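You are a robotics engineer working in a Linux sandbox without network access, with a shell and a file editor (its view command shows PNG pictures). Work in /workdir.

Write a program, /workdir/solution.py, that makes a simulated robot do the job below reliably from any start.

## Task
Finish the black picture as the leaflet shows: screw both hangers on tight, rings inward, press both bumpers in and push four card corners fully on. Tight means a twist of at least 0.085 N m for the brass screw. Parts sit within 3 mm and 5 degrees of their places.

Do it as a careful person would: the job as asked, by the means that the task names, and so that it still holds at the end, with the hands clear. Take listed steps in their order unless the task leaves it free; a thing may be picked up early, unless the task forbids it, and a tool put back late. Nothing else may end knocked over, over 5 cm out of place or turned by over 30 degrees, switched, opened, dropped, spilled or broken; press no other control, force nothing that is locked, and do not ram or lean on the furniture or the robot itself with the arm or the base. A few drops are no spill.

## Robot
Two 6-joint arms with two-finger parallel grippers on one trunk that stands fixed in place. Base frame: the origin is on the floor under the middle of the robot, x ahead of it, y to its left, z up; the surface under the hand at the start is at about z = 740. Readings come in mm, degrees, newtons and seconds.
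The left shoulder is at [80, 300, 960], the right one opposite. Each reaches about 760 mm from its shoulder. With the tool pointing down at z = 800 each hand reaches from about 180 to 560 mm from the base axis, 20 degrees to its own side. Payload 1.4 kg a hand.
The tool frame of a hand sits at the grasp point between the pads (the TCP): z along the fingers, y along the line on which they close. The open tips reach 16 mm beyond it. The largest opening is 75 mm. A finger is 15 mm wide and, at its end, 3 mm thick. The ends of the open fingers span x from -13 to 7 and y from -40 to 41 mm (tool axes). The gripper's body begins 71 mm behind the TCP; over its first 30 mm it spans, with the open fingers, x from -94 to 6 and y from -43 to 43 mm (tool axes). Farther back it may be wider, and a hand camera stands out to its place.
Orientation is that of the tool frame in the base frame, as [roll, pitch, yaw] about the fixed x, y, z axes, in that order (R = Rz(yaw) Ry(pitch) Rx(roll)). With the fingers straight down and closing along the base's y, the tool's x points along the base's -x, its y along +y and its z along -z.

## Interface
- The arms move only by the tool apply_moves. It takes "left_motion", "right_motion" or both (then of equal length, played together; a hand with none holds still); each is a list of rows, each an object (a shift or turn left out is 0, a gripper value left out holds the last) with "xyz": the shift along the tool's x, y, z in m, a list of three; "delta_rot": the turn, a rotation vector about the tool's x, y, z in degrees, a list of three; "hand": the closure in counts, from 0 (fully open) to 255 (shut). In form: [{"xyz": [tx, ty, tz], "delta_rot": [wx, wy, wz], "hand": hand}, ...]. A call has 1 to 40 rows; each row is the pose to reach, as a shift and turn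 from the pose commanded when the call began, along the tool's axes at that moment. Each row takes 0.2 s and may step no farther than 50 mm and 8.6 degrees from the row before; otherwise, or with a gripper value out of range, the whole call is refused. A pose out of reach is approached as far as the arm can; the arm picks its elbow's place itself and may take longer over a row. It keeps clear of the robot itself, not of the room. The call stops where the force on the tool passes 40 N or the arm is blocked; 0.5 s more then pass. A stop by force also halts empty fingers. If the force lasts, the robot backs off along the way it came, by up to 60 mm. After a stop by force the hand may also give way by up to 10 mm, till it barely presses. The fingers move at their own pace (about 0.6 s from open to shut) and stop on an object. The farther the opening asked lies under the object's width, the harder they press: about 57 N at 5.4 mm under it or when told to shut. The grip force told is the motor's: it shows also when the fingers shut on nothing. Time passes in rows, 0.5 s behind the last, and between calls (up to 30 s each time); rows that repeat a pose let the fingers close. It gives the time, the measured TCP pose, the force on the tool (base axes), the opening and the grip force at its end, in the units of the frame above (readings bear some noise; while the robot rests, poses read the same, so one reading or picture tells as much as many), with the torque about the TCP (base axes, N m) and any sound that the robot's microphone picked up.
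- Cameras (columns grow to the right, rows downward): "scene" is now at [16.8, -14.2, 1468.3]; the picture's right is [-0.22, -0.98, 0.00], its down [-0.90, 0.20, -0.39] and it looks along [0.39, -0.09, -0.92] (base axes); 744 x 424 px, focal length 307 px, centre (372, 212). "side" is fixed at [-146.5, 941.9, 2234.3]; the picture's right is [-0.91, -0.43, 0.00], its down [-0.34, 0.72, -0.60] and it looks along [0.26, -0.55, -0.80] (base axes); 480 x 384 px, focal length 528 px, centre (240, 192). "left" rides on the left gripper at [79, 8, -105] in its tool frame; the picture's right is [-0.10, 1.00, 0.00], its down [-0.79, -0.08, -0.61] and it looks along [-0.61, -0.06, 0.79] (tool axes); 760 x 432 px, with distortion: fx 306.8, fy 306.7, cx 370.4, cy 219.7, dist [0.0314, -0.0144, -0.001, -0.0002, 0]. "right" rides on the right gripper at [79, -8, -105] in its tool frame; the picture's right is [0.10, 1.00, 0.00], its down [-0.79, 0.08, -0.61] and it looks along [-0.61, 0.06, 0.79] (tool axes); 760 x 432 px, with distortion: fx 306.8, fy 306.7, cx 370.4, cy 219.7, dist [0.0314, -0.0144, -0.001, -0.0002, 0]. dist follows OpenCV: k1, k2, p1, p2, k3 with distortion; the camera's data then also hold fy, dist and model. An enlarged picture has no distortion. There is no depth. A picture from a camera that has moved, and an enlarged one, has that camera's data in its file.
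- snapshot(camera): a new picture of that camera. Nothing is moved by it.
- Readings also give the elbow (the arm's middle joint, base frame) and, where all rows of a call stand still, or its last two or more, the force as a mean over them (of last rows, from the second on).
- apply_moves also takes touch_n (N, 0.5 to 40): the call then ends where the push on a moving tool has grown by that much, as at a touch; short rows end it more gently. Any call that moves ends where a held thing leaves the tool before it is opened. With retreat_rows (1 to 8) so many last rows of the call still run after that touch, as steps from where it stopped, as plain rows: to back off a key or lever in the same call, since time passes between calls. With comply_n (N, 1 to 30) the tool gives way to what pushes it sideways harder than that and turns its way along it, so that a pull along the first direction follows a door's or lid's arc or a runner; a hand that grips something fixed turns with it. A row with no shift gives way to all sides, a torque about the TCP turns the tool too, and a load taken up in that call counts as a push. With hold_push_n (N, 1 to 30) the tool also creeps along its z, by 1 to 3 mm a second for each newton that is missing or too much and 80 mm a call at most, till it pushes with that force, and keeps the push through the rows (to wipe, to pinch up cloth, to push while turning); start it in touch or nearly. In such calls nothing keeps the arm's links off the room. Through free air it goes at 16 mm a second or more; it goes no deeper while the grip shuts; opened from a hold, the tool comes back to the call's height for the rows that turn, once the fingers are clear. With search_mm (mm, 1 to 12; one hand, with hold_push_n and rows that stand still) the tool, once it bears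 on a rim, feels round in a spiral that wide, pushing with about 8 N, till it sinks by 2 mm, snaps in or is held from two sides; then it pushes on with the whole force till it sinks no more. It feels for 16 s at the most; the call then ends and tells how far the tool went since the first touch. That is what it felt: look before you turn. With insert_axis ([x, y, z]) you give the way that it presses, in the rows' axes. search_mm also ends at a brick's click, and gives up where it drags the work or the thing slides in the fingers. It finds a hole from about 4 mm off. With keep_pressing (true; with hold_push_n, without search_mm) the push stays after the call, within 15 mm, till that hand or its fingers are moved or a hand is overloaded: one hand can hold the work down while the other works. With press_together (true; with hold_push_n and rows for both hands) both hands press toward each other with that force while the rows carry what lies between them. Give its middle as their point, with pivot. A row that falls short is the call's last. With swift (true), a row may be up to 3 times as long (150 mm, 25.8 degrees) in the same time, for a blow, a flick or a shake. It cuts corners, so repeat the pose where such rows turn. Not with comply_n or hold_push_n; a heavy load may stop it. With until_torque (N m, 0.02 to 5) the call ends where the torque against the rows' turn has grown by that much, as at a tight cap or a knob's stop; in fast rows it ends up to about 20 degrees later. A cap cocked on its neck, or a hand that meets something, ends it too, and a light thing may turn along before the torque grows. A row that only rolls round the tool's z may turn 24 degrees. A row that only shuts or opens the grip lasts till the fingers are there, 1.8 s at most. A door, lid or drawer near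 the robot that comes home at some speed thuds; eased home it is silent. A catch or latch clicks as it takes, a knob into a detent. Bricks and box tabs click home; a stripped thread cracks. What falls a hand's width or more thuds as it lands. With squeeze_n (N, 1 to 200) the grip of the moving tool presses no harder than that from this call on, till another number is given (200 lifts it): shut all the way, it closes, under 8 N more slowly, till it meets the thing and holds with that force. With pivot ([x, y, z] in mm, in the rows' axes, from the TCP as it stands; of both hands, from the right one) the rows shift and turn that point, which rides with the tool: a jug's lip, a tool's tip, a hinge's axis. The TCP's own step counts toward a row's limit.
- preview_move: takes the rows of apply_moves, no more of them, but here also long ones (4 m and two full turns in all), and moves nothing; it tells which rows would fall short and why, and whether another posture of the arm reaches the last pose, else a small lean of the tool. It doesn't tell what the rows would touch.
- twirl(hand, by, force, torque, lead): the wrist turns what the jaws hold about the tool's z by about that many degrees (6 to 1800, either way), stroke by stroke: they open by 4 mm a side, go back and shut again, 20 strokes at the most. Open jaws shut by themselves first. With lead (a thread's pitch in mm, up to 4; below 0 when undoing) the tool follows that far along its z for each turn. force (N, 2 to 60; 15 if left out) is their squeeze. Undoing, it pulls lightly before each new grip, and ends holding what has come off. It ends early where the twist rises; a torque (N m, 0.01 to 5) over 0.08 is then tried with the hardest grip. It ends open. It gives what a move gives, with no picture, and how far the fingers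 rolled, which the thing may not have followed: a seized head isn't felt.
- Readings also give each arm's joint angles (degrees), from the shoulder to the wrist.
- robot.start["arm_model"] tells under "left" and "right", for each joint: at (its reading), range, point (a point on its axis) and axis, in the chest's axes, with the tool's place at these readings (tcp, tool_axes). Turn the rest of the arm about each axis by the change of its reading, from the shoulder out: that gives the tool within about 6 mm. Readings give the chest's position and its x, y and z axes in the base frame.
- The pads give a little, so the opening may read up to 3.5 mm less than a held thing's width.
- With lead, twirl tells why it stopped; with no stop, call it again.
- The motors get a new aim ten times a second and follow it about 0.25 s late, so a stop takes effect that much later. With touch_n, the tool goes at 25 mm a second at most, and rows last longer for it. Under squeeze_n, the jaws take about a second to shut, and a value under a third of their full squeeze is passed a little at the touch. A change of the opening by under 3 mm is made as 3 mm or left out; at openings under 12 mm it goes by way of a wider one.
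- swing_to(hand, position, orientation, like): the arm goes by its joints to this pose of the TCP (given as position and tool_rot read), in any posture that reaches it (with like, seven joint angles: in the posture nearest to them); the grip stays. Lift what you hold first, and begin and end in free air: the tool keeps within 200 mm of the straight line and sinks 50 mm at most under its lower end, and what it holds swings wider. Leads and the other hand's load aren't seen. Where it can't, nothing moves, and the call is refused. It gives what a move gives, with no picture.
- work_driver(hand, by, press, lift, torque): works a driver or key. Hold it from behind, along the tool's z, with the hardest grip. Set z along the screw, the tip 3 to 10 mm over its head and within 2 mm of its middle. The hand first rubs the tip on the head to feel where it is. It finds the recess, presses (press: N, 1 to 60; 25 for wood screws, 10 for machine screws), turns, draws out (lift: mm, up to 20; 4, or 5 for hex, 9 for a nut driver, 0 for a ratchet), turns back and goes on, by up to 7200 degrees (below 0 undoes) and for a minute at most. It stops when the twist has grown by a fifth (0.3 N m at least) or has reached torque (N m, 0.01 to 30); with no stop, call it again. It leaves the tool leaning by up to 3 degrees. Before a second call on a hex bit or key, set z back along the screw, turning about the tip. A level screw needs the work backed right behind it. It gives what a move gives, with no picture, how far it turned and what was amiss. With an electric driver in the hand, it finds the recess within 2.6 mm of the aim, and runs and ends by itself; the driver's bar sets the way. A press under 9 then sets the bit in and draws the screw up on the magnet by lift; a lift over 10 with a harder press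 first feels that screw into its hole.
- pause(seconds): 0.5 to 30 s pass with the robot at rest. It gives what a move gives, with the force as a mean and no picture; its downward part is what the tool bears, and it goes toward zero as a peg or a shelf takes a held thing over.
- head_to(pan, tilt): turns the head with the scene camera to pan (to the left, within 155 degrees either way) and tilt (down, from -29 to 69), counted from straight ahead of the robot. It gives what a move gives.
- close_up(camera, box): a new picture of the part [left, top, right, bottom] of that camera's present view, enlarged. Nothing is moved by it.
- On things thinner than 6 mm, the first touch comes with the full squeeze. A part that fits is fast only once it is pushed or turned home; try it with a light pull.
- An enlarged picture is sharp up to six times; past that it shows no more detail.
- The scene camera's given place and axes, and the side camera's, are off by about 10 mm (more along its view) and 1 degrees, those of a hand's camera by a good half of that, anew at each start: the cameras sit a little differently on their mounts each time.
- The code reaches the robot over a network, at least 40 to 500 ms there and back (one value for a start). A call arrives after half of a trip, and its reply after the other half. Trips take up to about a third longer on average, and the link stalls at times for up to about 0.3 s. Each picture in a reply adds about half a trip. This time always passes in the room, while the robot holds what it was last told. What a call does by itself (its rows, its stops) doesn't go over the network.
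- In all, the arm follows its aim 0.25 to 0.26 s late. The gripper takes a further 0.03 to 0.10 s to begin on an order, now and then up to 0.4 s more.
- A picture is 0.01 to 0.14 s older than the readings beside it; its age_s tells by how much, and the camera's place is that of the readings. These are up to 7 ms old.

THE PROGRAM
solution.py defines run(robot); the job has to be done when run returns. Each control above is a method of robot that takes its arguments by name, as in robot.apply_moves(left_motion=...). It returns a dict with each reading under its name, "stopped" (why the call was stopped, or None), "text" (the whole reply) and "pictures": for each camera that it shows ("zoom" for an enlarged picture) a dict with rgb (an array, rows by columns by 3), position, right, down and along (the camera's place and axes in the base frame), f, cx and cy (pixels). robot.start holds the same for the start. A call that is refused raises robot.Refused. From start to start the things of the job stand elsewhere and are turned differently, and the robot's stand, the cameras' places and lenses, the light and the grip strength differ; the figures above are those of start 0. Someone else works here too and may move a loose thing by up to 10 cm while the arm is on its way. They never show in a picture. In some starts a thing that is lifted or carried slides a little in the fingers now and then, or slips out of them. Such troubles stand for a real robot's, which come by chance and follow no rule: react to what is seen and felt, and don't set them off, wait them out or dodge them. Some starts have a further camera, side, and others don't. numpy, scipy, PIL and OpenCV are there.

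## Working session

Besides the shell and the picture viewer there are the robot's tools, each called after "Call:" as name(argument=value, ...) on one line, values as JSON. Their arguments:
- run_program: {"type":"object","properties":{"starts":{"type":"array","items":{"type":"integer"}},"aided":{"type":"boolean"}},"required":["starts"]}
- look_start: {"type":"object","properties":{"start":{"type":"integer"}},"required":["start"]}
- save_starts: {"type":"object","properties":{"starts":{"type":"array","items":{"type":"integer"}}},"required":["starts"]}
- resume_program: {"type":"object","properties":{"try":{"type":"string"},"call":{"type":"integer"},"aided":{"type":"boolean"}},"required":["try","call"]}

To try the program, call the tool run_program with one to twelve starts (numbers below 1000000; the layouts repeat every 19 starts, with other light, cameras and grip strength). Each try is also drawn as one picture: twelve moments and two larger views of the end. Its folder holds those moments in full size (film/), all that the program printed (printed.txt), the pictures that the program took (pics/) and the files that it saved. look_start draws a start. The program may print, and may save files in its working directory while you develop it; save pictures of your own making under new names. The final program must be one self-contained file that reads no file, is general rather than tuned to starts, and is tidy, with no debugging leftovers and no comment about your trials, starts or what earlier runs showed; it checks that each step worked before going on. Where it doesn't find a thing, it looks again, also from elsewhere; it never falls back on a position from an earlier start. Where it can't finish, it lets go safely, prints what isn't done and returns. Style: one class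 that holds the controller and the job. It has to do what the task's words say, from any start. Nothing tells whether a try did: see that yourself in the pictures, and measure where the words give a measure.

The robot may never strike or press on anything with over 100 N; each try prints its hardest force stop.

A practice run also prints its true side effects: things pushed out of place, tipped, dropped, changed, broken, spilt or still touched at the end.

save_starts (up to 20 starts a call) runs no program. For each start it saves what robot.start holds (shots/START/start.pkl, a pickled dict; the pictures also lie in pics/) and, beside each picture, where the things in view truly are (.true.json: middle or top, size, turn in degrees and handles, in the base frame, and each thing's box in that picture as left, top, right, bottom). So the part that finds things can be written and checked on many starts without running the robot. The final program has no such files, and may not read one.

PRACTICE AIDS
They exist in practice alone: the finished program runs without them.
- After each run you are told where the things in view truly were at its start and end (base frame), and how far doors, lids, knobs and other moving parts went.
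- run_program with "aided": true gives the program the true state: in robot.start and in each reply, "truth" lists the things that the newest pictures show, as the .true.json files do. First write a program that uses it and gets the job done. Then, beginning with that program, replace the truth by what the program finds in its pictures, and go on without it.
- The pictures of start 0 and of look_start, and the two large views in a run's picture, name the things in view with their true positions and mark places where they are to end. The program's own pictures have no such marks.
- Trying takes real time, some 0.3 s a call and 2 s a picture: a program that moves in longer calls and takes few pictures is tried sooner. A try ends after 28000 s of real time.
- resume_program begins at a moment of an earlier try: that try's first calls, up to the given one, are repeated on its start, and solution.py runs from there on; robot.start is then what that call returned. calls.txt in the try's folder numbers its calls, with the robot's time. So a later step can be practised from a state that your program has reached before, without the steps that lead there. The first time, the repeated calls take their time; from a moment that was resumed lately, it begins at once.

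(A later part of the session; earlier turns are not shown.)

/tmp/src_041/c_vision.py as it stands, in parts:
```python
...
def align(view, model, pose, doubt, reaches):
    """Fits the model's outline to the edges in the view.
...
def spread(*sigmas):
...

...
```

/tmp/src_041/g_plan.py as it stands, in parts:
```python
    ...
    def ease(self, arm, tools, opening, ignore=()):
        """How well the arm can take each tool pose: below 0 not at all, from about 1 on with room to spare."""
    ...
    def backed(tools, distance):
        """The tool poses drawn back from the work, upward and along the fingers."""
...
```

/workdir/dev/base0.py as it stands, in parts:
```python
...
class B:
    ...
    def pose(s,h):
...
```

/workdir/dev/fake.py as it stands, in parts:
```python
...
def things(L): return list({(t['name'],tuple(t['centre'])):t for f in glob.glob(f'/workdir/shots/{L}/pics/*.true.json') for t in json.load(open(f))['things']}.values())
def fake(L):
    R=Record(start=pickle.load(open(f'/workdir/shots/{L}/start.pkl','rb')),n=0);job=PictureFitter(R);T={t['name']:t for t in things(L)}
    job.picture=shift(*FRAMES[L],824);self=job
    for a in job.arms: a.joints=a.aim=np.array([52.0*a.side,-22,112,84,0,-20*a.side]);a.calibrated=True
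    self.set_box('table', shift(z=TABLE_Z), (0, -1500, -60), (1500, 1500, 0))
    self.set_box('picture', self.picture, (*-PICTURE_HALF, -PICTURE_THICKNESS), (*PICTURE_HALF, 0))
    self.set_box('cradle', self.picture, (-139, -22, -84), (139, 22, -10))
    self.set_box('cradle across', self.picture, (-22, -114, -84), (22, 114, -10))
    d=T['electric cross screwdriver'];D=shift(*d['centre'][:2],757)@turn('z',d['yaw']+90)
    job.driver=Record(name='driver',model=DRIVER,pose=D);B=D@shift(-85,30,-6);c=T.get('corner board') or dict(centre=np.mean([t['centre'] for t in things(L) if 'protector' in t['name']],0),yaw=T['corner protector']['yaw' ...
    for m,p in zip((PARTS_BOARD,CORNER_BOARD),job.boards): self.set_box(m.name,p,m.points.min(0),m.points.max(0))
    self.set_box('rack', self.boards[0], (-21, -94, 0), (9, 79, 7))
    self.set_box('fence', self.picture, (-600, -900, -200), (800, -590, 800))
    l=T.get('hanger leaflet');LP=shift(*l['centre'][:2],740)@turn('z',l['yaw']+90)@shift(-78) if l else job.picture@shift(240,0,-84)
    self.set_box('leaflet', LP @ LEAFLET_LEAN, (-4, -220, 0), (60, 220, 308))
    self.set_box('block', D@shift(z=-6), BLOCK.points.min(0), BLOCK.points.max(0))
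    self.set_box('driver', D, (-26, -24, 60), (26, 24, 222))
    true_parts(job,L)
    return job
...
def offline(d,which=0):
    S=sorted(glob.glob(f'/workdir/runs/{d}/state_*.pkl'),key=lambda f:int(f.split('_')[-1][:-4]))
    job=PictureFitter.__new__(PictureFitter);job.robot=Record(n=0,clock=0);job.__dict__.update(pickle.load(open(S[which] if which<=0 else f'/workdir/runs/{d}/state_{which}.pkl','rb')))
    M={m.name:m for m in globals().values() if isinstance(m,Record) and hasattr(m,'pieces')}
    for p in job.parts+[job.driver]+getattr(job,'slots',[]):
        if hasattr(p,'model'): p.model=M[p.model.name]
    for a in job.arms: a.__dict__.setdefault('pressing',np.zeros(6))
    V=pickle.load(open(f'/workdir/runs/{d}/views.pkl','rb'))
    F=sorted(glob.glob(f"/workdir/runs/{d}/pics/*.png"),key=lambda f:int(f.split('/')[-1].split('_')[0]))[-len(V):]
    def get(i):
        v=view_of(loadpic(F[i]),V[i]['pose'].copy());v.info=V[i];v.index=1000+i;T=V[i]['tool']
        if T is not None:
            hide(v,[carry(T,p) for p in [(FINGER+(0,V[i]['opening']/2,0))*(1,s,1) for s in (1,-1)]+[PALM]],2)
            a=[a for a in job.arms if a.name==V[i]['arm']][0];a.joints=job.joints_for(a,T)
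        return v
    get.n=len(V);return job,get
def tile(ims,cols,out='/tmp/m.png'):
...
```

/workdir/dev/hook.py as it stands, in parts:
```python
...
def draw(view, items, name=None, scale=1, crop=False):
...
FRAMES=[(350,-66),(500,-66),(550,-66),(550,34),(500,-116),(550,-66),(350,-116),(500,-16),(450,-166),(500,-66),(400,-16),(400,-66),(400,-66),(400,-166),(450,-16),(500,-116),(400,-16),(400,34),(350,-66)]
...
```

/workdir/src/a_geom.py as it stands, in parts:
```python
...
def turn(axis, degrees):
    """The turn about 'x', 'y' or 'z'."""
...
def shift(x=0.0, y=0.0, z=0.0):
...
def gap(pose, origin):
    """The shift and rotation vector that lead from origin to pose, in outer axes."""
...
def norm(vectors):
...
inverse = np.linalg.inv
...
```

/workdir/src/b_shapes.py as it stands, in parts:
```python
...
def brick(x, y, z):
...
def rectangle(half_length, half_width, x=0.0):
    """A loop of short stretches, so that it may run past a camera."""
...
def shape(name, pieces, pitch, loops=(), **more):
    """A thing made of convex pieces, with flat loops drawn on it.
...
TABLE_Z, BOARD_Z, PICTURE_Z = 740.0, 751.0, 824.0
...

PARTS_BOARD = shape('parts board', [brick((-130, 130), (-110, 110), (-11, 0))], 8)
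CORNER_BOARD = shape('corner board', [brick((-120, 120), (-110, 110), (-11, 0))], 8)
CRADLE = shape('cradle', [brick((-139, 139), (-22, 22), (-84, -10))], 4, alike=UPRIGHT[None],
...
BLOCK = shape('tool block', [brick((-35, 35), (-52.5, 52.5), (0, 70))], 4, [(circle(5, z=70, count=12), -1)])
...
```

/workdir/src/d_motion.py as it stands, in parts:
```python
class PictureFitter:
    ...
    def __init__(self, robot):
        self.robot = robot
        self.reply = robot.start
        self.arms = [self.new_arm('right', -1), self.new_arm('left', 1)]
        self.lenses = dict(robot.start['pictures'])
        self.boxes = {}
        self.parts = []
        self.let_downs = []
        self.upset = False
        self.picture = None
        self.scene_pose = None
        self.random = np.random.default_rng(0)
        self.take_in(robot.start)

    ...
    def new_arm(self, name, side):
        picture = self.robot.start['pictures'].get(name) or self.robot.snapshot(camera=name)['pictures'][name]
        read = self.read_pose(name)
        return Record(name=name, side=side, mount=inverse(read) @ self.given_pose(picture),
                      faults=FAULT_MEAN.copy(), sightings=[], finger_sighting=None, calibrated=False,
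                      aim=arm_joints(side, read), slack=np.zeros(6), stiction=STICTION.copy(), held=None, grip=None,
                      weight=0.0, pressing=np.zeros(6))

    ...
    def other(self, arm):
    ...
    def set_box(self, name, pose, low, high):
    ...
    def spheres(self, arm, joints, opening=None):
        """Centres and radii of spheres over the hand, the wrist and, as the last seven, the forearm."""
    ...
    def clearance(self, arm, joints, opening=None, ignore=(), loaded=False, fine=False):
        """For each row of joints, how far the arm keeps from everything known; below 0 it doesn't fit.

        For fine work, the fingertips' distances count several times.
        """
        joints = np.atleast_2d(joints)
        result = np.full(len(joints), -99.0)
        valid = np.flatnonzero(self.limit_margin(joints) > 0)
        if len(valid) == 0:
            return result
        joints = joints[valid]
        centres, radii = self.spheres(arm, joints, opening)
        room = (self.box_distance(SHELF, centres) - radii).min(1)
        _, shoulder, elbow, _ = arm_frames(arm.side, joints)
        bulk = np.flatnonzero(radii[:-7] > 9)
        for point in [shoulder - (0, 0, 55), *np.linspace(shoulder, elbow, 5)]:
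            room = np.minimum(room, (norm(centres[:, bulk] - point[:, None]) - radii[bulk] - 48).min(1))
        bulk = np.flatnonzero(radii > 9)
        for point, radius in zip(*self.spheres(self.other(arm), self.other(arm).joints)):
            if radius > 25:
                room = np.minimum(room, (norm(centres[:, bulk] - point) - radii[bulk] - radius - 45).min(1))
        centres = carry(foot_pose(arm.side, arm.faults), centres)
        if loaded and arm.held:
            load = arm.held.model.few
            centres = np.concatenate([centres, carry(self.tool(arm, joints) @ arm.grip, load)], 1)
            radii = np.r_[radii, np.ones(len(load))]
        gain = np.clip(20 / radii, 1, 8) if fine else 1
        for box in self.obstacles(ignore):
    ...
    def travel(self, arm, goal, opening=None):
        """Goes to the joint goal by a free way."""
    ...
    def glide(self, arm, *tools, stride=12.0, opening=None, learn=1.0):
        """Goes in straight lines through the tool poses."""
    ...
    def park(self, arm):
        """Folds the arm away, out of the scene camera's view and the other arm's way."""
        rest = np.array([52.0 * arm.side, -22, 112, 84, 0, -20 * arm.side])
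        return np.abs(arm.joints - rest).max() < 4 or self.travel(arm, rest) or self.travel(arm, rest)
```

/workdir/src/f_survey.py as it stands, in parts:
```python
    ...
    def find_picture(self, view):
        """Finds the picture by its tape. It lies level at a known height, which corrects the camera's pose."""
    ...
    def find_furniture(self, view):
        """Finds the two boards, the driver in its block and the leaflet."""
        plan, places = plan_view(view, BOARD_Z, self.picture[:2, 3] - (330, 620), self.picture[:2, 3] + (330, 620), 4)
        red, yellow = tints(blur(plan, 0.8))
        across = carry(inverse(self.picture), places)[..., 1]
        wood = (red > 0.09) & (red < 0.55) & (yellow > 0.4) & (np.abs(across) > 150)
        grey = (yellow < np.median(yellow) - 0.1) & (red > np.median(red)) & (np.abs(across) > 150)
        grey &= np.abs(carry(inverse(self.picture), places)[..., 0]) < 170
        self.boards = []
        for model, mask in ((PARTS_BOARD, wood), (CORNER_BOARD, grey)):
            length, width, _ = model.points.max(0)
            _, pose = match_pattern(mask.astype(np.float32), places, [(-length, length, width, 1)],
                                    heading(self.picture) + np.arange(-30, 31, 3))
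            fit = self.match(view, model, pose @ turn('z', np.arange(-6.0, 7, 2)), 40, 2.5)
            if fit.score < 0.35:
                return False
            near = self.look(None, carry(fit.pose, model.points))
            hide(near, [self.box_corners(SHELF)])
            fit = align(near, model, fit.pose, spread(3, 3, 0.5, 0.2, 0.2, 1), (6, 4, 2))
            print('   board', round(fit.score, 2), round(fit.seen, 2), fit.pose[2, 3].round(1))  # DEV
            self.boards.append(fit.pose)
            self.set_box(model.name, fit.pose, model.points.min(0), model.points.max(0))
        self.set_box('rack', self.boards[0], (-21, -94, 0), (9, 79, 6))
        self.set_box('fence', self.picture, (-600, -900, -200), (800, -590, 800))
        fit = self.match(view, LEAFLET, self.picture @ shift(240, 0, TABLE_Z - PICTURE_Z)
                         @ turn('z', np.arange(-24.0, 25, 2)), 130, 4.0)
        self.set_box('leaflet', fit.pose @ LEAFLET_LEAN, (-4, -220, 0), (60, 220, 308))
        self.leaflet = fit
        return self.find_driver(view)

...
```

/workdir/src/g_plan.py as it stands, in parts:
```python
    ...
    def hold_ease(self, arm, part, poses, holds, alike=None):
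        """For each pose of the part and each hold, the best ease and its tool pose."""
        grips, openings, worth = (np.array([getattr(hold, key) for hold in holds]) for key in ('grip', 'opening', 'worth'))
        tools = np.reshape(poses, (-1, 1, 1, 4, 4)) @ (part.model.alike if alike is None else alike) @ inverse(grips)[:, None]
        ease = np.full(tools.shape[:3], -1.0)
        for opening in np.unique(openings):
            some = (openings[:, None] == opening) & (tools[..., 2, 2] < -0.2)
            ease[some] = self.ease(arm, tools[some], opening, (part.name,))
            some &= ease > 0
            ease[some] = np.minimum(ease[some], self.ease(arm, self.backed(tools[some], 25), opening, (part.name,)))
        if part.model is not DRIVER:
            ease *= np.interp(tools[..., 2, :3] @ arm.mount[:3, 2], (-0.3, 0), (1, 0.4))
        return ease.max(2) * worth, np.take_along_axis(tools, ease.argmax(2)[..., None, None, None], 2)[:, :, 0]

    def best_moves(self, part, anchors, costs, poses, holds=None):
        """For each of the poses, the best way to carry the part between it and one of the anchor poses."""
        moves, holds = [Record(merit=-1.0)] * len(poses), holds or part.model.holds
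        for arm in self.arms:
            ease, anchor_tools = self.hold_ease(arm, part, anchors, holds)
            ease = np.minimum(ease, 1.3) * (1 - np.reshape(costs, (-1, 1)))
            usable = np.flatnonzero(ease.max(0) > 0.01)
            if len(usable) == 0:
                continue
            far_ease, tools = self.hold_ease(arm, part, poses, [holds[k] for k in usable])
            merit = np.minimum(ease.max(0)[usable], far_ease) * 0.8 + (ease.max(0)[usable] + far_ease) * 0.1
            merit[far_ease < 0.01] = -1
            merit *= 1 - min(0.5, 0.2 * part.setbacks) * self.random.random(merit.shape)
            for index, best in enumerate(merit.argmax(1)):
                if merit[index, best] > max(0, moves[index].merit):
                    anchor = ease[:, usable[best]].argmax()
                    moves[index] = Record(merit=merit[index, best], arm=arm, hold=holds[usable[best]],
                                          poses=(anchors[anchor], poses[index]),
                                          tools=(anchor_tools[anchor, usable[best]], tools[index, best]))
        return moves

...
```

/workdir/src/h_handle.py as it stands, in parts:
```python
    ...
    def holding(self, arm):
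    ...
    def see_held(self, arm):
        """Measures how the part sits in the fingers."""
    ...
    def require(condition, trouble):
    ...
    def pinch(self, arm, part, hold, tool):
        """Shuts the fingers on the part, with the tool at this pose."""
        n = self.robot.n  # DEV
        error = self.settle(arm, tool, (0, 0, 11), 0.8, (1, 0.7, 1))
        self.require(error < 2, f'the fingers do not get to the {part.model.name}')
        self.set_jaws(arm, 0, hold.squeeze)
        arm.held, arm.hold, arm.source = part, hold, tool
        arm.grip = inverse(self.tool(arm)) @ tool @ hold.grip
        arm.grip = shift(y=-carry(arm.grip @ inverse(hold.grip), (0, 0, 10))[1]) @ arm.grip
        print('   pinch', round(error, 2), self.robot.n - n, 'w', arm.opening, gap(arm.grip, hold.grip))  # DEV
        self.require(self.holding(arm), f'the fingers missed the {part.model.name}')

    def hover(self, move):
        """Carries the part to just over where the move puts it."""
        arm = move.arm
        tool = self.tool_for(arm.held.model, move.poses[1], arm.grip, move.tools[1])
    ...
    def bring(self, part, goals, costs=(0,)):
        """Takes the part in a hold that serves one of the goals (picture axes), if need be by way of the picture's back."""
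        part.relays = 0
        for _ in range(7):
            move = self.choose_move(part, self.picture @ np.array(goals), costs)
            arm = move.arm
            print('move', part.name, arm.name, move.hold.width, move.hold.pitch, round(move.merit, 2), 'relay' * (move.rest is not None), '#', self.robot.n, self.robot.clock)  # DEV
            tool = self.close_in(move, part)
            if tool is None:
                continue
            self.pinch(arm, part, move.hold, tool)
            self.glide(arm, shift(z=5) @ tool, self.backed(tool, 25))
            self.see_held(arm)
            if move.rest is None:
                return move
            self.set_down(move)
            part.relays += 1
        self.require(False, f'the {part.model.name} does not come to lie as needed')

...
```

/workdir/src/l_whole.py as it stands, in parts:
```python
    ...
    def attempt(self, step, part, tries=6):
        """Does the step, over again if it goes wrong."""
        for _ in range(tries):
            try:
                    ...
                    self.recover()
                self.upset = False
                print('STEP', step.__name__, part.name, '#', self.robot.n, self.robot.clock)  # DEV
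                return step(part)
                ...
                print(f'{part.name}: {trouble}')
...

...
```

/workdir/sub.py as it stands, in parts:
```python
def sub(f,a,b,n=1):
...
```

View /tmp/m.png

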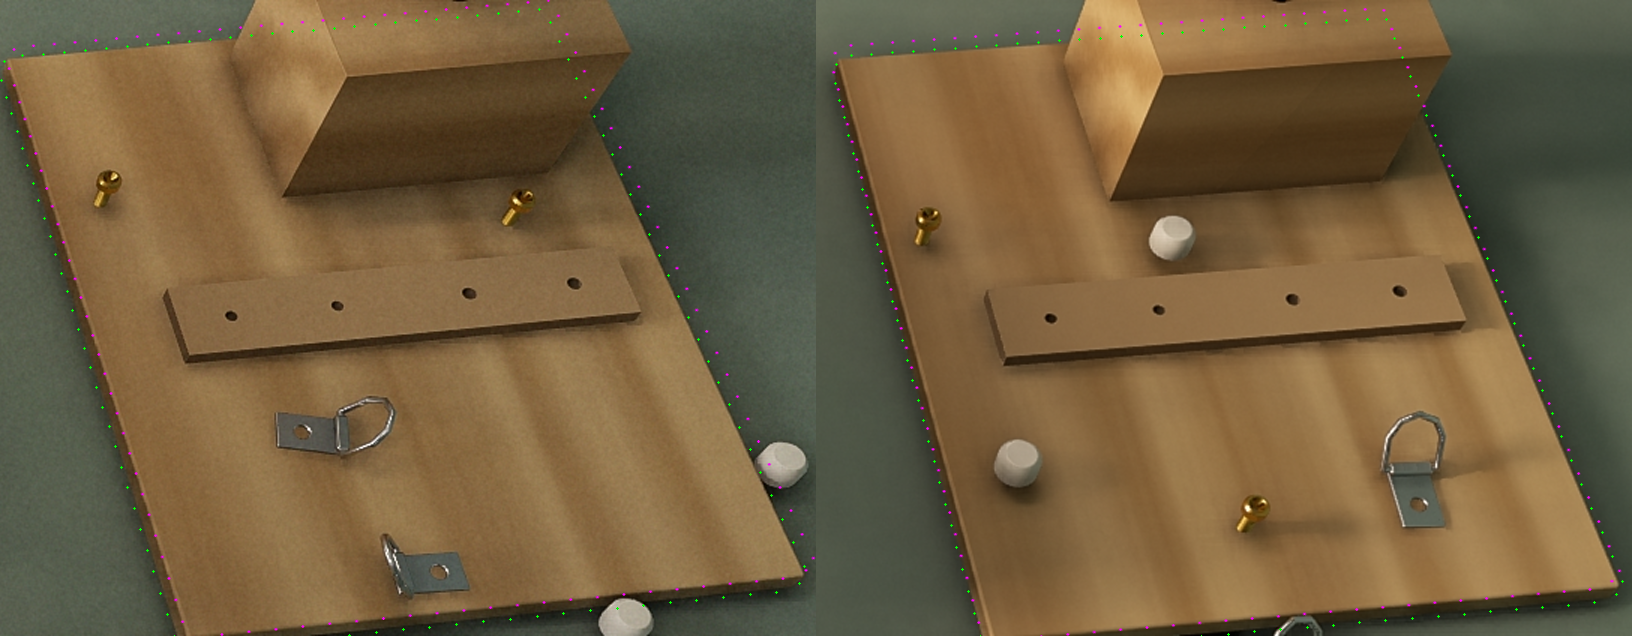

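```bash
cd /workdir && cat > dev/t61.py <<'E'
exec(open('/workdir/dev/fake.py').read())
V=[]
for d in ('042_start42','042_start59','042_start58','042_start48','040_start7','041_start41','040_start6'):
    L=int(d.split('start')[1])%19
    job,get=offline(d,0)
    T={t['name']:t for t in things(L)};G=job.picture@inverse(shift(*FRAMES[L],824))
    for i in range(1,6):
        v=get(i)
        for nm,tn in (('parts board','hanger board'),('corner board','corner board')):
          if any(f[0]==nm for f in v.info['fits']) and tn in T:
            t=T[tn];V.append((nm,v,G@shift(*t['centre'][:2],751)@turn('z',t['yaw']+90)))
for nm,a0,b0 in (('parts board',130,110),('corner board',120,110)):
  print(nm)
  for a in np.arange(a0-8,a0+3,1.5):
    row=[]
    for b in np.arange(b0-8,b0+3,1.5):
        M=shape('x',[brick((-a,a),(-b,b),(-11,0))],8)
        F=[(align(v,M,P,spread(3,3,.5,.2,.2,1),(6,4,2)),P) for n,v,P in V if n==nm]
        row.append(np.mean([f.score for f,_ in F]))
    print(a,np.array(row))
M=shape('x',[brick((-125,125),(-105,105),(-11,0))],8)
for n,v,P in V:
    if n=='parts board':
        f=align(v,M,P,spread(3,3,.5,.2,.2,1),(6,4,2));print(gap(f.pose,P),f.score,f.seen)
E
python3 dev/t61.py
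```

```text
parts board
122.0 [0.4  0.49 0.48 0.5  0.58 0.53 0.5  0.38]
123.5 [0.42 0.5  0.5  0.52 0.59 0.55 0.49 0.4 ]
125.0 [0.43 0.52 0.54 0.52 0.61 0.54 0.52 0.41]
126.5 [0.5  0.57 0.57 0.58 0.66 0.61 0.57 0.48]
128.0 [0.43 0.53 0.53 0.52 0.64 0.57 0.54 0.44]
129.5 [0.46 0.54 0.54 0.56 0.64 0.56 0.51 0.44]
131.0 [0.39 0.53 0.53 0.56 0.62 0.56 0.5  0.41]
132.5 [0.38 0.49 0.5  0.52 0.6  0.53 0.46 0.37]
corner board
112.0 [0.28 0.4  0.44 0.45 0.6  0.58 0.52 0.4 ]
113.5 [0.34 0.47 0.51 0.54 0.66 0.65 0.58 0.47]
115.0 [0.33 0.46 0.52 0.54 0.67 0.65 0.59 0.49]
116.5 [0.42 0.56 0.57 0.64 0.77 0.7  0.69 0.56]
118.0 [0.36 0.5  0.54 0.57 0.7  0.69 0.62 0.5 ]
119.5 [0.42 0.57 0.64 0.65 0.79 0.76 0.69 0.61]
121.0 [0.43 0.56 0.6  0.62 0.78 0.76 0.67 0.58]
122.5 [0.36 0.51 0.56 0.59 0.73 0.71 0.58 0.49]
[ 0.3   0.59 -0.02 -0.   -0.03 -0.01] 0.5721808965140212 0.970873786407767
[ 0.48  1.71 -0.02 -0.02  0.01  0.02] 0.5067687443457296 0.9514563106796117
[ 1.23  1.76 -0.01 -0.04  0.01 -0.13] 0.5466814253865737 1.0
[-1.11  1.79 -0.03  0.01 -0.02 -0.18] 0.518179431352476 0.9245283018867925
[ 0.4   1.62  0.    0.02 -0.    0.  ] 0.5628640251510975 0.9714285714285714
[ 1.01  2.28 -0.02  0.01  0.02 -0.  ] 0.5049275256524747 0.9519230769230769
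[-1.94  0.52 -0.02 -0.01 -0.03 -0.07] 0.5365522383729354 0.9622641509433962
```

```bash
cd /workdir && sed -i '/^for nm,a0,b0/,$d' dev/t61.py && cat >> dev/t61.py <<'E'
for nm,a0,b0 in (('parts board',130,110),('corner board',120,110)):
  print(nm)
  for a in np.arange(a0-4,a0+2,.75):
    row=[]
    for b in np.arange(b0-4,b0+2,.75):
        M=shape('x',[],8,[(rectangle(a,b),0)])
        F=[(align(v,M,P,spread(3,3,.5,.2,.2,1),(6,4,2)),P) for n,v,P in V if n==nm]
        row.append(np.mean([f.score for f,_ in F]))
    print(a,np.array(row))
  M=shape('x',[],8,[(rectangle(a0-1,b0-1),0)])
  for n,v,P in V:
    if n==nm:
        f=align(v,M,shift(5,-4)@P,spread(3,3,.5,.2,.2,1),(12,9,6,4,2));print(gap(f.pose,P),f.score,f.seen)
E
python3 dev/t61.py
```

```text
parts board
126.0 [0.31 0.35 0.34 0.41 0.48 0.54 0.36 0.39]
126.75 [0.47 0.45 0.47 0.54 0.61 0.68 0.5  0.53]
127.5 [0.47 0.51 0.52 0.57 0.66 0.71 0.52 0.54]
128.25 [0.46 0.49 0.51 0.58 0.66 0.71 0.52 0.56]
129.0 [0.52 0.54 0.54 0.62 0.68 0.76 0.55 0.61]
129.75 [0.57 0.58 0.61 0.68 0.74 0.8  0.61 0.66]
130.5 [0.46 0.51 0.51 0.58 0.69 0.72 0.53 0.57]
131.25 [0.5  0.49 0.5  0.55 0.7  0.75 0.56 0.6 ]
[-0.75  1.05  0.19 -0.24 -0.11 -0.09] 0.7400158150900318 0.9809523809523809
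[-1.14  1.31  0.18 -0.19 -0.12 -0.08] 0.7367450581737609 0.9523809523809523
[ 3.82  0.47  0.19 -0.23  0.02 -0.05] 0.5818627254934561 0.7714285714285715
[ 0.16  0.32  0.06 -0.2   0.07 -0.08] 0.5866582877154148 0.9541284403669725
[ 1.17 -0.16 -0.06 -0.1   0.03  0.23] 0.5250947669667884 0.9906542056074766
[-0.52 -0.6   0.06  0.01 -0.11  0.01] 0.7194874036560539 0.9433962264150944
[ 1.18  0.81  0.1  -0.27  0.01 -0.14] 0.6123598338871885 0.9908256880733946
corner board
116.0 [0.45 0.45 0.44 0.51 0.66 0.61 0.54 0.57]
116.75 [0.48 0.49 0.47 0.53 0.7  0.66 0.6  0.57]
117.5 [0.46 0.45 0.49 0.56 0.7  0.63 0.58 0.6 ]
118.25 [0.5  0.47 0.51 0.58 0.71 0.66 0.58 0.57]
119.0 [0.64 0.66 0.66 0.72 0.85 0.83 0.74 0.74]
119.75 [0.66 0.7  0.72 0.77 0.9  0.88 0.8  0.79]
120.5 [0.54 0.57 0.6  0.66 0.79 0.75 0.69 0.68]
121.25 [0.57 0.57 0.57 0.66 0.78 0.76 0.66 0.68]
[-0.09 -0.48  0.23  0.01 -0.29 -0.28] 0.9023012397178082 0.9903846153846154
[-0.28  0.18 -0.11 -0.16 -0.34 -0.49] 0.9281083919717473 0.9901960784313726
[-0.76 -0.8   0.09 -0.04 -0.27  0.26] 0.8547189695585001 0.9805825242718447
[ 0.71 -0.47 -0.28 -0.14 -0.02 -0.22] 0.7149942014511851 1.0
[ 1.47 -0.93 -0.05  0.03  0.05  0.1 ] 0.5600993810017098 1.0
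[ 0.22 -3.4   0.16 -0.02 -0.32 -0.18] 0.7082555883143964 1.0
[1.43 0.68 0.13 0.08 0.04 0.38] 0.6597549721474943 1.0
```

```bash
cd /workdir && python3 - <<'E'
exec(open('/workdir/sub.py').read())
sub('b',"""PARTS_BOARD = shape('parts board', [brick((-130, 130), (-110, 110), (-11, 0))], 8)
CORNER_BOARD = shape('corner board', [brick((-120, 120), (-110, 110), (-11, 0))], 8)""",
"""PARTS_BOARD = shape('parts board', [], 8, [(rectangle(129.7, 109.6), 0)])
CORNER_BOARD = shape('corner board', [], 8, [(rectangle(119.7, 109.4), 0)])""")
sub('f',"""            fit = align(near, model, fit.pose, spread(3, 3, 0.5, 0.2, 0.2, 1), (6, 4, 2))
""","""            fit = max((align(near, model, start, spread(3, 3, 0.5, 0.2, 0.2, 1), (8, 6, 4, 2))
                       for start in shift(*brick((-7, 0, 7), (-7, 0, 7), (0,)).T) @ fit.pose), key=lambda fit: fit.score)
""")
sub('f',"self.set_box(model.name, fit.pose, model.points.min(0), model.points.max(0))",
"self.set_box(model.name, fit.pose, (-length - 1, -width - 1, TABLE_Z - BOARD_Z), (length + 1, width + 1, 0))")
sub('dev/fake.py',"self.set_box(m.name,p,m.points.min(0),m.points.max(0))","self.set_box(m.name,p,m.points.min(0)-(1,1,11),m.points.max(0)+(1,1,0))")
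E
cat > dev/t62.py <<'E'
exec(open('/workdir/dev/fake.py').read())
import os,io,contextlib
seen=set()
for d in sorted(os.listdir('runs'))[::-1]:
    s=d.split('start')[1]
    if s in seen: continue
    try: job,get=offline(d,0);v=get(0);assert v.info['by']=='survey'
    except Exception as e: continue
    seen.add(s);L=int(s.split('_')[0])%19
    T={t['name']:t for t in things(L)};job.parts=[];k=[0];job.scene_pose=v.pose
    def look(arm=None,points=None):
        k[0]+=1;w=get(k[0]);w.pose=job.scene_pose;return w
    job.look=look;o=io.StringIO()
    with contextlib.redirect_stdout(o): ok=job.find_picture(v) and job.find_furniture(v)
    G=job.picture@inverse(shift(*FRAMES[L],824))
    print(d,ok,[(n[0],((inverse(G)@job.boards['corner' in n])[:3,3]-(*T[n]['centre'][:2],751)).round(1).tolist()) for n in ('hanger board','corner board') if n in T],' '.join(o.getvalue().split()),round(job.driver.score,2),round(job.block.score,2), (inverse(job.boards[0])@job.block.pose)[:2,3])
E
python3 dev/t62.py
```

```text
042_start59 True [('h', [-0.4, 1.1, -0.3]), ('c', [0.4, 0.5, -1.0])] board 0.8 0.94 750.7 board 0.88 0.99 750.0 0.89 0.75 [ 86.46 -31.02]
042_start58 True [('h', [0.0, 0.6, -0.1]), ('c', [0.1, -0.3, -1.5])] board 0.81 1.0 750.9 board 0.91 0.99 749.5 0.9 0.72 [ 86.39 -30.8 ]
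042_start48 True [('h', [-0.6, 0.0, -0.3]), ('c', [0.2, -0.7, -1.0])] board 0.79 0.93 750.7 board 0.95 1.0 750.0 0.86 0.73 [ 86.02 -30.77]
042_start42 True [('h', [-0.1, 0.8, -0.2]), ('c', [0.8, -0.1, -1.3])] board 0.81 0.97 750.8 board 0.9 0.99 749.7 0.89 0.73 [ 86.02 -31.03]
041_start8 True [('h', [-0.1, 1.0, -0.1]), ('c', [0.2, 0.5, -0.6])] board 0.8 0.97 750.9 board 0.95 1.0 750.4 0.89 0.74 [ 86.01 -31.28]
041_start41 True [('h', [-0.1, 0.5, -0.3]), ('c', [0.4, -0.4, -1.0])] board 0.82 0.93 750.7 board 0.95 1.0 750.0 0.87 0.75 [ 86.11 -30.64]
041_start40 True [('h', [-0.6, 1.0, -0.3]), ('c', [0.3, 0.2, -1.1])] board 0.82 0.99 750.7 board 0.95 1.0 749.9 0.87 0.75 [ 86.19 -31.01]
041_start39 True [('h', [-0.1, 0.5, -0.3]), ('c', [-0.1, -0.2, -1.2])] board 0.79 0.75 750.7 board 0.94 1.0 749.8 0.89 0.73 [ 86.37 -30.71]
040_start7 True [('h', [-0.0, 0.5, -0.4]), ('c', [0.6, -0.5, -0.8])] board 0.79 0.98 750.6 board 0.95 1.0 750.2 0.87 0.74 [ 85.95 -30.78]
040_start6 True [('h', [0.1, 0.6, -0.3]), ('c', [-0.0, -0.3, -1.1])] board 0.8 0.95 750.7 board 0.9 1.0 749.9 0.77 0.69 [ 85.58 -30.8 ]
040_start17 True [('h', [0.2, 0.1, -0.5])] board 0.8 0.96 750.5 board 0.95 0.98 750.1 0.83 0.75 [ 85.82 -30.62]
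035_start14 True [('h', [-0.1, 1.1, -0.3]), ('c', [-0.0, -0.6, -1.1])] board 0.83 0.95 750.7 board 0.94 0.99 749.9 0.86 0.75 [ 85.9  -30.72]
035_start0 True [('c', [0.4, 0.5, -1.9])] board 0.93 0.5 750.7 board 0.92 0.75 749.1 0.78 0.72 [ 85.41 -30.89]
034_start4 True [('h', [-0.1, 0.8, -0.4]), ('c', [0.3, -0.1, -0.3])] board 0.81 0.94 750.6 board 0.92 0.99 750.7 0.89 0.77 [ 86.25 -31.21]
034_start2 True [('h', [-0.4, 0.9, -0.6]), ('c', [0.1, 0.4, -0.7])] board 0.84 0.95 750.4 board 0.92 1.0 750.3 0.88 0.76 [ 86.12 -30.86]
034_start12 True [('h', [0.0, 0.8, -0.3]), ('c', [0.0, 0.1, -1.8])] board 0.82 0.96 750.7 board 0.88 0.89 749.2 0.83 0.71 [ 85.88 -30.92]
032_start37 False [('h', [-0.1, 0.7, -0.4]), ('c', [-5.6, -6.0, -1.3])] board 0.53 0.36 750.6 board 0.0 0.0 749.7 0.0 0.0 [166.94   8.  ]
032_start35 False [('h', [-0.5, 1.0, 0.0]), ('c', [-5.5, -6.3, -1.7])] board 0.63 0.42 751.0 board 0.0 0.0 749.3 0.0 0.0 [167.07  11.25]
032_start34 False [('h', [-0.5, 0.9, 0.0]), ('c', [-6.2, -7.7, -0.3])] board 0.62 0.42 751.0 board 0.0 0.0 750.7 0.0 0.0 [167.48   6.35]
032_start28 False [('h', [-0.6, 1.2, -0.3]), ('c', [-6.8, -7.0, -0.8])] board 0.67 0.41 750.7 board 0.0 0.0 750.2 0.0 0.0 [173.71  10.05]
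032_start26 False [('h', [-0.6, 0.9, 0.1]), ('c', [-5.4, -6.9, -1.3])] board 0.61 0.41 751.1 board 0.0 0.0 749.7 0.0 0.0 [175.02  12.11]
032_start25 False [('h', [-0.3, 0.9, 0.0]), ('c', [-6.4, -7.1, -1.0])] board 0.56 0.37 751.0 board 0.0 0.0 750.0 0.0 0.0 [169.59   4.8 ]
032_start22 False [('h', [-0.5, 0.7, -0.2]), ('c', [-6.6, -6.9, -0.9])] board 0.58 0.41 750.8 board 0.0 0.0 750.1 0.0 0.0 [181.02  14.21]
032_start20 False [('h', [115.9, -11.5, -0.0]), ('c', [-6.6, -7.1, -1.2])] board 0.26 0.65 751.0 board 0.0 0.0 749.8 0.0 0.0 [47.26 16.01]
013_start1 True [('h', [-0.1, 0.7, -0.0]), ('c', [0.4, -0.2, -1.5])] board 0.58 0.41 751.0 board 0.24 0.77 749.5 0.31 0.2 [ 93.51 -47.59]
```

```bash
cd /workdir && cat > dev/t63.py <<'E'
exec(open('/workdir/dev/fake.py').read())
d='042_start42';L=4
job,get=offline(d,0);v=get(0);job.parts=[];k=[0];job.scene_pose=v.pose
def look(arm=None,points=None):
    k[0]+=1;w=get(k[0]);w.pose=job.scene_pose;return w
job.look=look;job.find_picture(v) and job.find_furniture(v)
v=get(2);v.pose=job.scene_pose
R=shape('r',[brick((-21,9),(-94,79),(0,6))],3,[(rectangle(15,86.5,-6)+(0,-7.5,6),0)])
im=draw(v,[(PARTS_BOARD,job.boards[0]),(R,job.boards[0]),(BLOCK,job.block.pose)],scale=1.5);tile([im],1)
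E
python3 dev/t63.py; ./lg 042_start59 90 112 all; cat src/j_driver.py
```

```text
   board 0.81 0.97 750.8
   board 0.9 0.99 749.7
OFFSET left screw [0.1 -0.1 0 0.8 -0.5 0] TRUE [0 0 0] yaw 2.0 tilt 0
picture [0.3 -0.3 0.9 0.1 0.2 0.2] 0.8 0.31 v 61
see left hanger [0.2 -0.4 0 0.1 -0.1 -0.1] 0.61 0.78 v 62
OFFSET left hanger [0.3 -0.5 0 0.1 -0.1 -2.8] TRUE [0 0 -0.3] yaw -93.0 tilt 0
94:STEP mount_hanger right screw # 173 256.7
95:move right hanger right 21.6 -30.0 1.02 # 173 256.7
first right hanger [1.6 -1 -0.6 -0.6 2.6 0.1] 0.73 v 63
see right hanger [0.2 0.7 0.1 -0.2 1 0.6] 0.54 1.0 v 64
see right hanger [0 0.1 -0.2 -0.3 1 0.9] 0.58 1.0 v 65
right screw: the fingers do not get to the hanger
track [-0.1 -0.1 0 0 0 0.1] 0.94 0.94 tilt 0.01 v 66
review right hanger [-1.4 1.3 0 0 0 -2.5] 0.71 1.0 v 67
review right screw [0 0 0 0 0 12.1] 0.64 1.0 v 68
105:STEP mount_hanger right screw # 186 274.0
106:move right hanger right 21.6 -30.0 1.02 # 186 274.0
first right hanger [1.6 -1.1 -1.2 -0.2 1.9 2.3] 0.75 v 69
see right hanger [-0.4 -0.5 1 0 -0.7 1.2] 0.58 1.0 v 70
see right hanger [0.1 -0.3 -0.1 0.3 -0.4 0.5] 0.56 1.0 v 71
right screw: the fingers do not get to the hanger
    # ------------------------------------------------------------ the driver

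    def driver_hold(self):
        """The arm, hold and tool pose with which the driver gets from its block to both screws."""
        driver, choices = self.driver, []
        heads = np.array([self.picture @ shift(*hole, z) for hole in SCREW_HOLES for z in (0, 15)])
        for arm in self.arms:
            at_work = self.hold_ease(arm, driver, heads, DRIVER.holds, ROUND)[0].min(0)
            for hold, ease in zip(DRIVER.holds, at_work):
                for tool in driver.pose @ DRIVER.alike @ inverse(hold.grip) if ease > 0 else ():
                    way = np.array([tool, tool @ shift(z=-55), shift(z=85) @ tool])
                    at_block = self.ease(arm, way, FULL_OPENING, ('driver',)).min()
                    choices.append((min(ease, at_block) + 0.1 * (ease + at_block), arm, hold, tool))
        self.require(choices and max(choice[0] for choice in choices) > 0, 'no hold gets the driver to the screws')
        return max(choices, key=lambda choice: choice[0])

    def take_driver(self):
        """Draws the driver out of its block. Gives the arm that holds it."""
        if self.driver.pose is None and not self.find_driver(self.look()):
            self.driver.pose = None
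            self.require(False, 'the driver is not found')
        driver = self.driver
        _, arm, hold, tool = self.driver_hold()
        self.approach(arm, tool @ shift(z=np.array([-90.0, -75, -60, -52])), FULL_OPENING)
        doubt, seen = spread(6, 6, 3, 1, 1, 5), driver.pose
        for distance in (45, 0):
            view = self.look(arm)
            fit = align(view, DRIVER, seen, spread(5, 5, 3, 0.7, 0.7, 4), (10, 6, 3, 2))
            print('   driver', gap(fit.pose, seen), round(fit.score, 2), 'v', view.index, hold.pitch)  # DEV
            if fit.score < 0.5:
                self.lose(driver)
            seen, doubt = merge(seen, doubt, fit, view.pose[:3, 3])
            tool = self.tool_for(DRIVER, seen, hold.grip, tool)
            self.glide(arm, tool @ shift(z=-distance))
        self.settle(arm, tool, (0, 0, 0), 0.8, (1, 1, 1))
        self.set_jaws(arm, 0)
        self.send(arm, np.array([arm.aim] * 2))
        arm.held, arm.hold, arm.grip = driver, hold, inverse(self.tool(arm)) @ seen
        self.require(self.holding(arm), 'the fingers missed the driver')
        arm.weight = 3.0
        del self.boxes['driver']
        for height in (10, 40, 85):
            self.push(arm, shift(z=height) @ tool, arm.grip[:3, 3], (0, 0, 0))
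        return arm

    def stow_driver(self, arm):
        """Puts the driver back into the hole in its block."""
        home = self.driver.pose
        self.approach(arm, shift(z=np.array([102.0, 94, 86])) @ home @ inverse(arm.grip))
        self.find_tip(arm, BLOCK_HOLE, home)
        tip = arm.grip[:3, 3]
        for tool in shift(*np.vstack([np.zeros(3), circle(6, count=6)]).T) @ home @ inverse(arm.grip):
            self.glide(arm, shift(z=76) @ tool, shift(z=71) @ tool)
            self.settle(arm, shift(z=70) @ tool, tip, 1.2)
            self.glide(arm, shift(z=52) @ tool, stride=4, learn=0)
            where(self, arm, tool, tip, 'stow')  # DEV
            if carry(self.tool(arm), tip)[2] < home[2, 3] + 58:
                break
        else:
            self.glide(arm, shift(z=80) @ tool)
            self.require(False, "the hole in the driver's block is not found")
        self.glide(arm, shift(z=25) @ tool, shift(z=-1) @ tool, stride=10, learn=0)
        where(self, arm, tool, tip, 'stow')  # DEV
        arm.held, arm.weight = None, 0.0
        self.push(arm, self.tool(arm), tip, (0, 0, 0))
        self.set_jaws(arm, FULL_OPENING)
        self.glide(arm, self.tool(arm) @ shift(z=-55), stride=16)
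        self.set_box('driver', home, *DRIVER.room)

    def find_tip(self, arm, model, pose):
        """Corrects the driver's grip by where two cameras see its tip, against the round thing that it hangs over.

        Gives the cameras that stay on watch.
        """
        point, high = carry(pose, model.loops[0][0].mean(0)), self.tool(arm)
        doubt, sights, lookouts = spread(6, 6, 4), [], {}
        for looker in [None] + [self.other(arm)] * 3:
            if looker and not (len(sights) < 2 and self.glide(arm, high) and self.watch(looker, high @ arm.grip, point, sights)):
                break
            lookout = Record(looker=looker, model=model, pose=pose, point=point, tool=self.tool(arm),
                             view=self.look_at(looker, point + (0, 0, 16), 32))
            self.glide(arm, shift(z=0.6 * (point - (high @ arm.grip)[:3, 3])[2]) @ high)
            before, doubt = doubt, self.check_tip(arm, [lookout], doubt, 14, 1)
            if doubt is not before:
                sights.append(unit(point - lookout.view.pose[:3, 3]))
                lookouts[looker is None] = lookout
        return list(lookouts.values())

    def check_tip(self, arm, lookouts, doubt, reach=4, lengthwise=10):
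        """Turns the driver's grip till the tip is where the lookouts see it. Gives the doubt left about its place."""
        for lookout in lookouts:
            model, point, tool = lookout.model, lookout.point, self.tool(arm)
            view = self.look_at(lookout.looker, point + (0, 0, 16), 32)
            fit = self.refit(view, model, lookout.pose, 10, spread(3, 3, 3, 0.7, 0.7, 1))
            bits = shift(*carry(fit.pose @ inverse(lookout.pose), point) - point) @ np.array([lookout.tool, tool]) @ arm.grip
            area, error = find_moved([lookout.view, view], [[carry(bit, piece) for piece in BIT.pieces] for bit in bits],
                                     [carry(fit.pose, piece) for piece in model.pieces], carry(bits[1], (0, 0, 12)), reach)
            sight = unit(point - view.pose[:3, 3])
            level = unit(np.cross(sight, (0, 0, 1)))
            across = np.array([level / 0.25, np.cross(sight, level) / lengthwise])
            print('   tip', across @ error * (0.25, lengthwise), 'sight', sight, round(area), round(float(fit.score), 2), 'v', view.index)  # DEV
            VIEWS[view.index]['fits'].append(('bit', inverse(view.pose) @ shift(*error) @ bits[1], area))  # DEV
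            if area > 25 and fit.score * fit.seen > 0.42:
                doubt = inverse(inverse(doubt) + across.T @ across)
                step, lever = doubt @ across.T @ across @ error, tool[:3, :3] @ arm.grip[:3, 3]
                arm.grip = inverse(tool) @ stepped(tool @ arm.grip, np.r_[step, np.degrees(np.cross(lever, step)) / (lever @ lever)])
        return doubt

    def watch(self, arm, bit, point, sights):
        """Takes the hand's camera to where it sees the point under the bit, across the earlier lines of sight."""
        self.set_box('bit', bit, (-30, -30, 0), (30, 30, 230))
        joints, cameras = self.viewpoints(arm, point, (230.0, 280.0, 330.0, 400.0), 22, ('bit',))
        lines = np.linspace(point, cameras[:, :3, 3], 12, axis=1)
        centres, radii = self.spheres(self.other(arm), self.other(arm).joints)
        clear = (norm(lines[:, :, None] - centres) - radii).min((1, 2), initial=99) > 12
        ways = point - cameras[:, :3, 3]
        merit = (-norm(ways) / 500 - self.effort(arm, joints) / 400 + 0.3 * self.random.random(len(ways))
                 - 2 * ((unit(ways) @ np.reshape(sights or [(0, 0, 1)], (-1, 3)).T)**2).max(1))
        arrived = any(self.travel(arm, goal, FULL_OPENING) for goal in joints[clear][np.argsort(-merit[clear])[:3]])
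        del self.boxes['bit']
        return arrived

    def set_bit(self, arm, screw):
        """Sets the bit into the screw's recess under a light push."""
        screw.pose = self.picture @ shift(*screw.seat[:2, 3], (inverse(self.picture) @ screw.pose)[2, 3])
        hold = Record(grip=arm.grip, opening=arm.opening, worth=1)
        bit = self.hold_ease(arm, self.driver, [screw.pose @ shift(z=16)], [hold], ROUND)[1][0, 0] @ arm.grip
        for _ in range(2):
            self.approach(arm, shift(z=np.array([40.0, 32, 24])) @ bit @ inverse(arm.grip))
            lookouts, trim = self.find_tip(arm, SCREW_HEAD, screw.pose), np.zeros(2)
            self.require(lookouts, 'the screw and the bit are not seen')
            for rehearsals in [(1, 1 / 2), (1 / 2,), (1 / 2,)]:
                for height, learn in [(5, learn) for learn in rehearsals] + [(-5.5, 0)]:
                    self.swoop(arm, shift(*trim) @ bit @ inverse(arm.grip), arm.grip[:3, 3], height, learn)
                    if learn < 1:
                        self.check_tip(arm, lookouts, spread(0.7, 0.7, 0.2))
                    miss = (self.tool(arm) @ arm.grip - bit)[:3, 3]
                    print('   over' if learn else 'set', miss, 'trim', trim, '#', self.robot.n); learn < 1 and truth(self, 'shaft')  # DEV
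                if norm(miss[:2]) < 1.5:
                    return
                trim = np.clip(trim - 0.4 * miss[:2], -2, 2)
        self.require(False, 'the bit does not find the recess')

    def drive(self, arm, screw):
        """Presses the driver into the screw, which starts it, till its clutch clicks."""
        self.set_bit(arm, screw)
        self.park(self.other(arm))
        tool, tip, force, sunk = self.tool(arm), arm.grip[:3, 3], 5, np.zeros(3)
        for _ in range(30):
            self.push(arm, shift(z=sunk[2] - 1) @ tool, tip, (0, 0, -force), hold=6)
            before, sunk = sunk, carry(self.tool(arm), tip) - carry(tool, tip)
            screw.tight = 'click' in self.reply['text']
            if _ < 2 or screw.tight or _ % 6 == 5: where(self, arm, tool, tip, force); truth(self, 'shaft', *['brass'] * screw.tight)  # DEV
            if screw.tight or not self.holding(arm) or norm(sunk[:2]) > 6 or sunk[2] < -SCREW_TRAVEL - 6:
                break
            force = min(force + 2 * (force < 10 or before[2] - sunk[2] < 0.5), 17)
        screw.pose = self.picture @ screw.seat @ shift(z=-SCREW_TRAVEL) if screw.tight else screw.pose
        self.require(self.holding(arm), 'the driver has left the hand')
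        self.withdraw(arm, shift(*sunk * (0.5, 0.5, 1)) @ tool)
        truth(self, 'brass', 'hanger')  # DEV
        self.require(screw.tight, 'the driver did not click')

    def withdraw(self, arm, tool):
        """Takes the twist off the bit and lifts it out of the screw, seeing to it that the picture stays down."""
        tip = arm.grip[:3, 3]
        for untwist in (2, 5, 0, 8, -3, 12):
            slack = stepped(tool @ shift(*tip), (0, 0, 0, 0, 0, untwist)) @ shift(*-tip)
            self.push(arm, slack, tip, (0, 0, -0.5), hold=2)
            where(self, arm, tool, tip, f'untwist {untwist}'); truth(self, 'shaft')  # DEV
            for height in (12, 19, 26):
                self.push(arm, shift(z=height) @ slack, tip, (0, 0, 0), 4)
                where(self, arm, tool, tip, f'up {height}'); truth(self, 'shaft')  # DEV
                if not self.track_picture(5):
                    break
            else:
                return
        self.require(False, 'the bit sticks in the screw')
```

View /tmp/m.png

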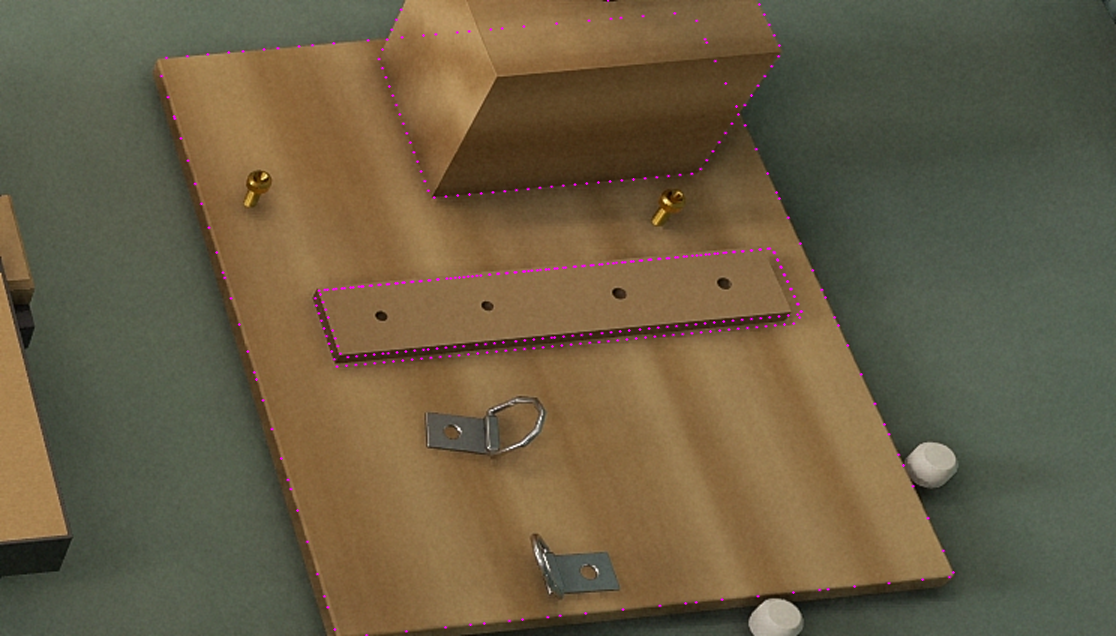

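```bash
cd /workdir && python3 - <<'E'
exec(open('/workdir/sub.py').read())
sub('d',"""        self.let_downs = []
""","""        self.let_downs = []
        self.snags = []
        self.setbacks = 0
""")
sub('g',"""        return ease.max(2) * worth,""","""        for snag in self.snags:
            ease *= 1 - 0.6 * np.exp(-norm(gap(tools, snag) / (15, 15, 15, 25, 25, 25))**2)
        return ease.max(2) * worth,""")
sub('g',"0.2 * part.setbacks","0.2 * self.setbacks")
sub('h',"""        self.require(error < 2, f'the fingers do not get to the {part.model.name}')
""","""        self.snags.append(tool)
        self.require(error < np.clip(0.25 * hold.width, 2, 2 + self.setbacks), f'the fingers do not get to the {part.model.name}')
""")
sub('h',"""        self.require(self.holding(arm), f'the fingers missed the {part.model.name}')
""","""        self.require(self.holding(arm), f'the fingers missed the {part.model.name}')
        self.glide(arm, shift(z=5) @ tool, self.backed(tool, 25))
        self.see_held(arm)
        self.snags.pop()
""")
sub('h',"""            self.glide(arm, shift(z=5) @ tool, self.backed(tool, 25))
            self.see_held(arm)
            if move.rest is None:""","""            if move.rest is None:""")
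sub('h','"""Shuts the fingers on the part, with the tool at this pose."""','"""Shuts the fingers on the part, with the tool at this pose, and lifts it. A pose that fails is shunned later."""')
sub('l',"""                self.upset = False
""","""                self.upset, self.setbacks = False, part.setbacks
""")
sub('d',"""        for point, radius in zip(*self.spheres(self.other(arm), self.other(arm).joints)):
""","""        other = self.other(arm)
        for point, radius in zip(*self.spheres(other, other.rest if fine else other.joints)):
""")
sub('d',"For fine work, the fingertips' distances count several times.","For fine work, the other arm is taken to be parked and the fingertips' distances count several times.")
sub('d',"weight=0.0, pressing=np.zeros(6))","weight=0.0, pressing=np.zeros(6), rest=np.array([52.0 * side, -22, 112, 84, 0, -20 * side]))")
sub('d',"""        rest = np.array([52.0 * arm.side, -22, 112, 84, 0, -20 * arm.side])
        return np.abs(arm.joints - rest).max() < 4 or self.travel(arm, rest) or self.travel(arm, rest)""",
"""        return np.abs(arm.joints - arm.rest).max() < 4 or self.travel(arm, arm.rest) or self.travel(arm, arm.rest)""")
sub('dev/fake.py',"    for a in job.arms: a.__dict__.setdefault('pressing',np.zeros(6))","    for a in job.arms: a.__dict__.setdefault('pressing',np.zeros(6));a.rest=np.array([52.0*a.side,-22,112,84,0,-20*a.side])\n    job.snags=[];job.setbacks=0")
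E
grep -n "def gap" -A8 src/a_geom.py; grep -nE "^STEP|^[a-z ]+: |Error|finished" runs/042_start42/out.txt | head -40
```

```text
50:def gap(pose, origin):
51-    """The shift and rotation vector that lead from origin to pose, in outer axes."""
52-    rotation = Rotation.from_matrix(pose[..., :3, :3] @ origin[..., :3, :3].swapaxes(-1, -2))
53-    return np.concatenate([pose[..., :3, 3] - origin[..., :3, 3], rotation.as_rotvec(degrees=True)], -1)
54-
55-
56-def stepped(pose, step):
57-    """The reverse of gap."""
58-    return shift(*pose[:3, 3]) @ twist(step) @ shift(*-pose[:3, 3]) @ pose
30:STEP draw_picture cradle # 42 92.0
36:STEP mount_hanger left screw # 60 120.5
94:STEP mount_hanger right screw # 141 227.0
151:STEP tighten left screw # 209 322.8
191:STEP tighten right screw # 258 413.2
233:STEP fit_bumper left bumper # 305 499.7
239:left bumper: the bumper is not where it was
245:STEP fit_bumper left bumper # 315 513.0
281:STEP fit_bumper right bumper # 381 622.8
303:STEP fit_corner upper left corner # 415 670.8
325:upper left corner: the corner is not where it was
349:STEP fit_corner upper left corner # 475 747.5
368:upper left corner: the corner does not go on
378:STEP fit_corner upper left corner # 527 876.6
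390:upper left corner: the corner does not go on
400:STEP fit_corner upper left corner # 559 936.3
412:upper left corner: the corner does not go on
421:STEP fit_corner upper left corner # 588 993.4
437:upper left corner: the fingers do not get to the corner
448:STEP fit_corner upper left corner # 633 1052.0
454:upper left corner: the fingers missed the corner
470:STEP fit_corner upper right corner # 657 1116.8
478:upper right corner: the fingers missed the corner
493:STEP fit_corner upper right corner # 681 1167.9
499:upper right corner: the fingers missed the corner
538:    raise RuntimeError(trouble)
539:RuntimeError: the fingers missed the corner
545:    try: experiment(spy)
548:    try: job.run()
557:    if job.troubles>=MAXT: raise KeyError('too many troubles')
559:KeyError: 'too many troubles'
```

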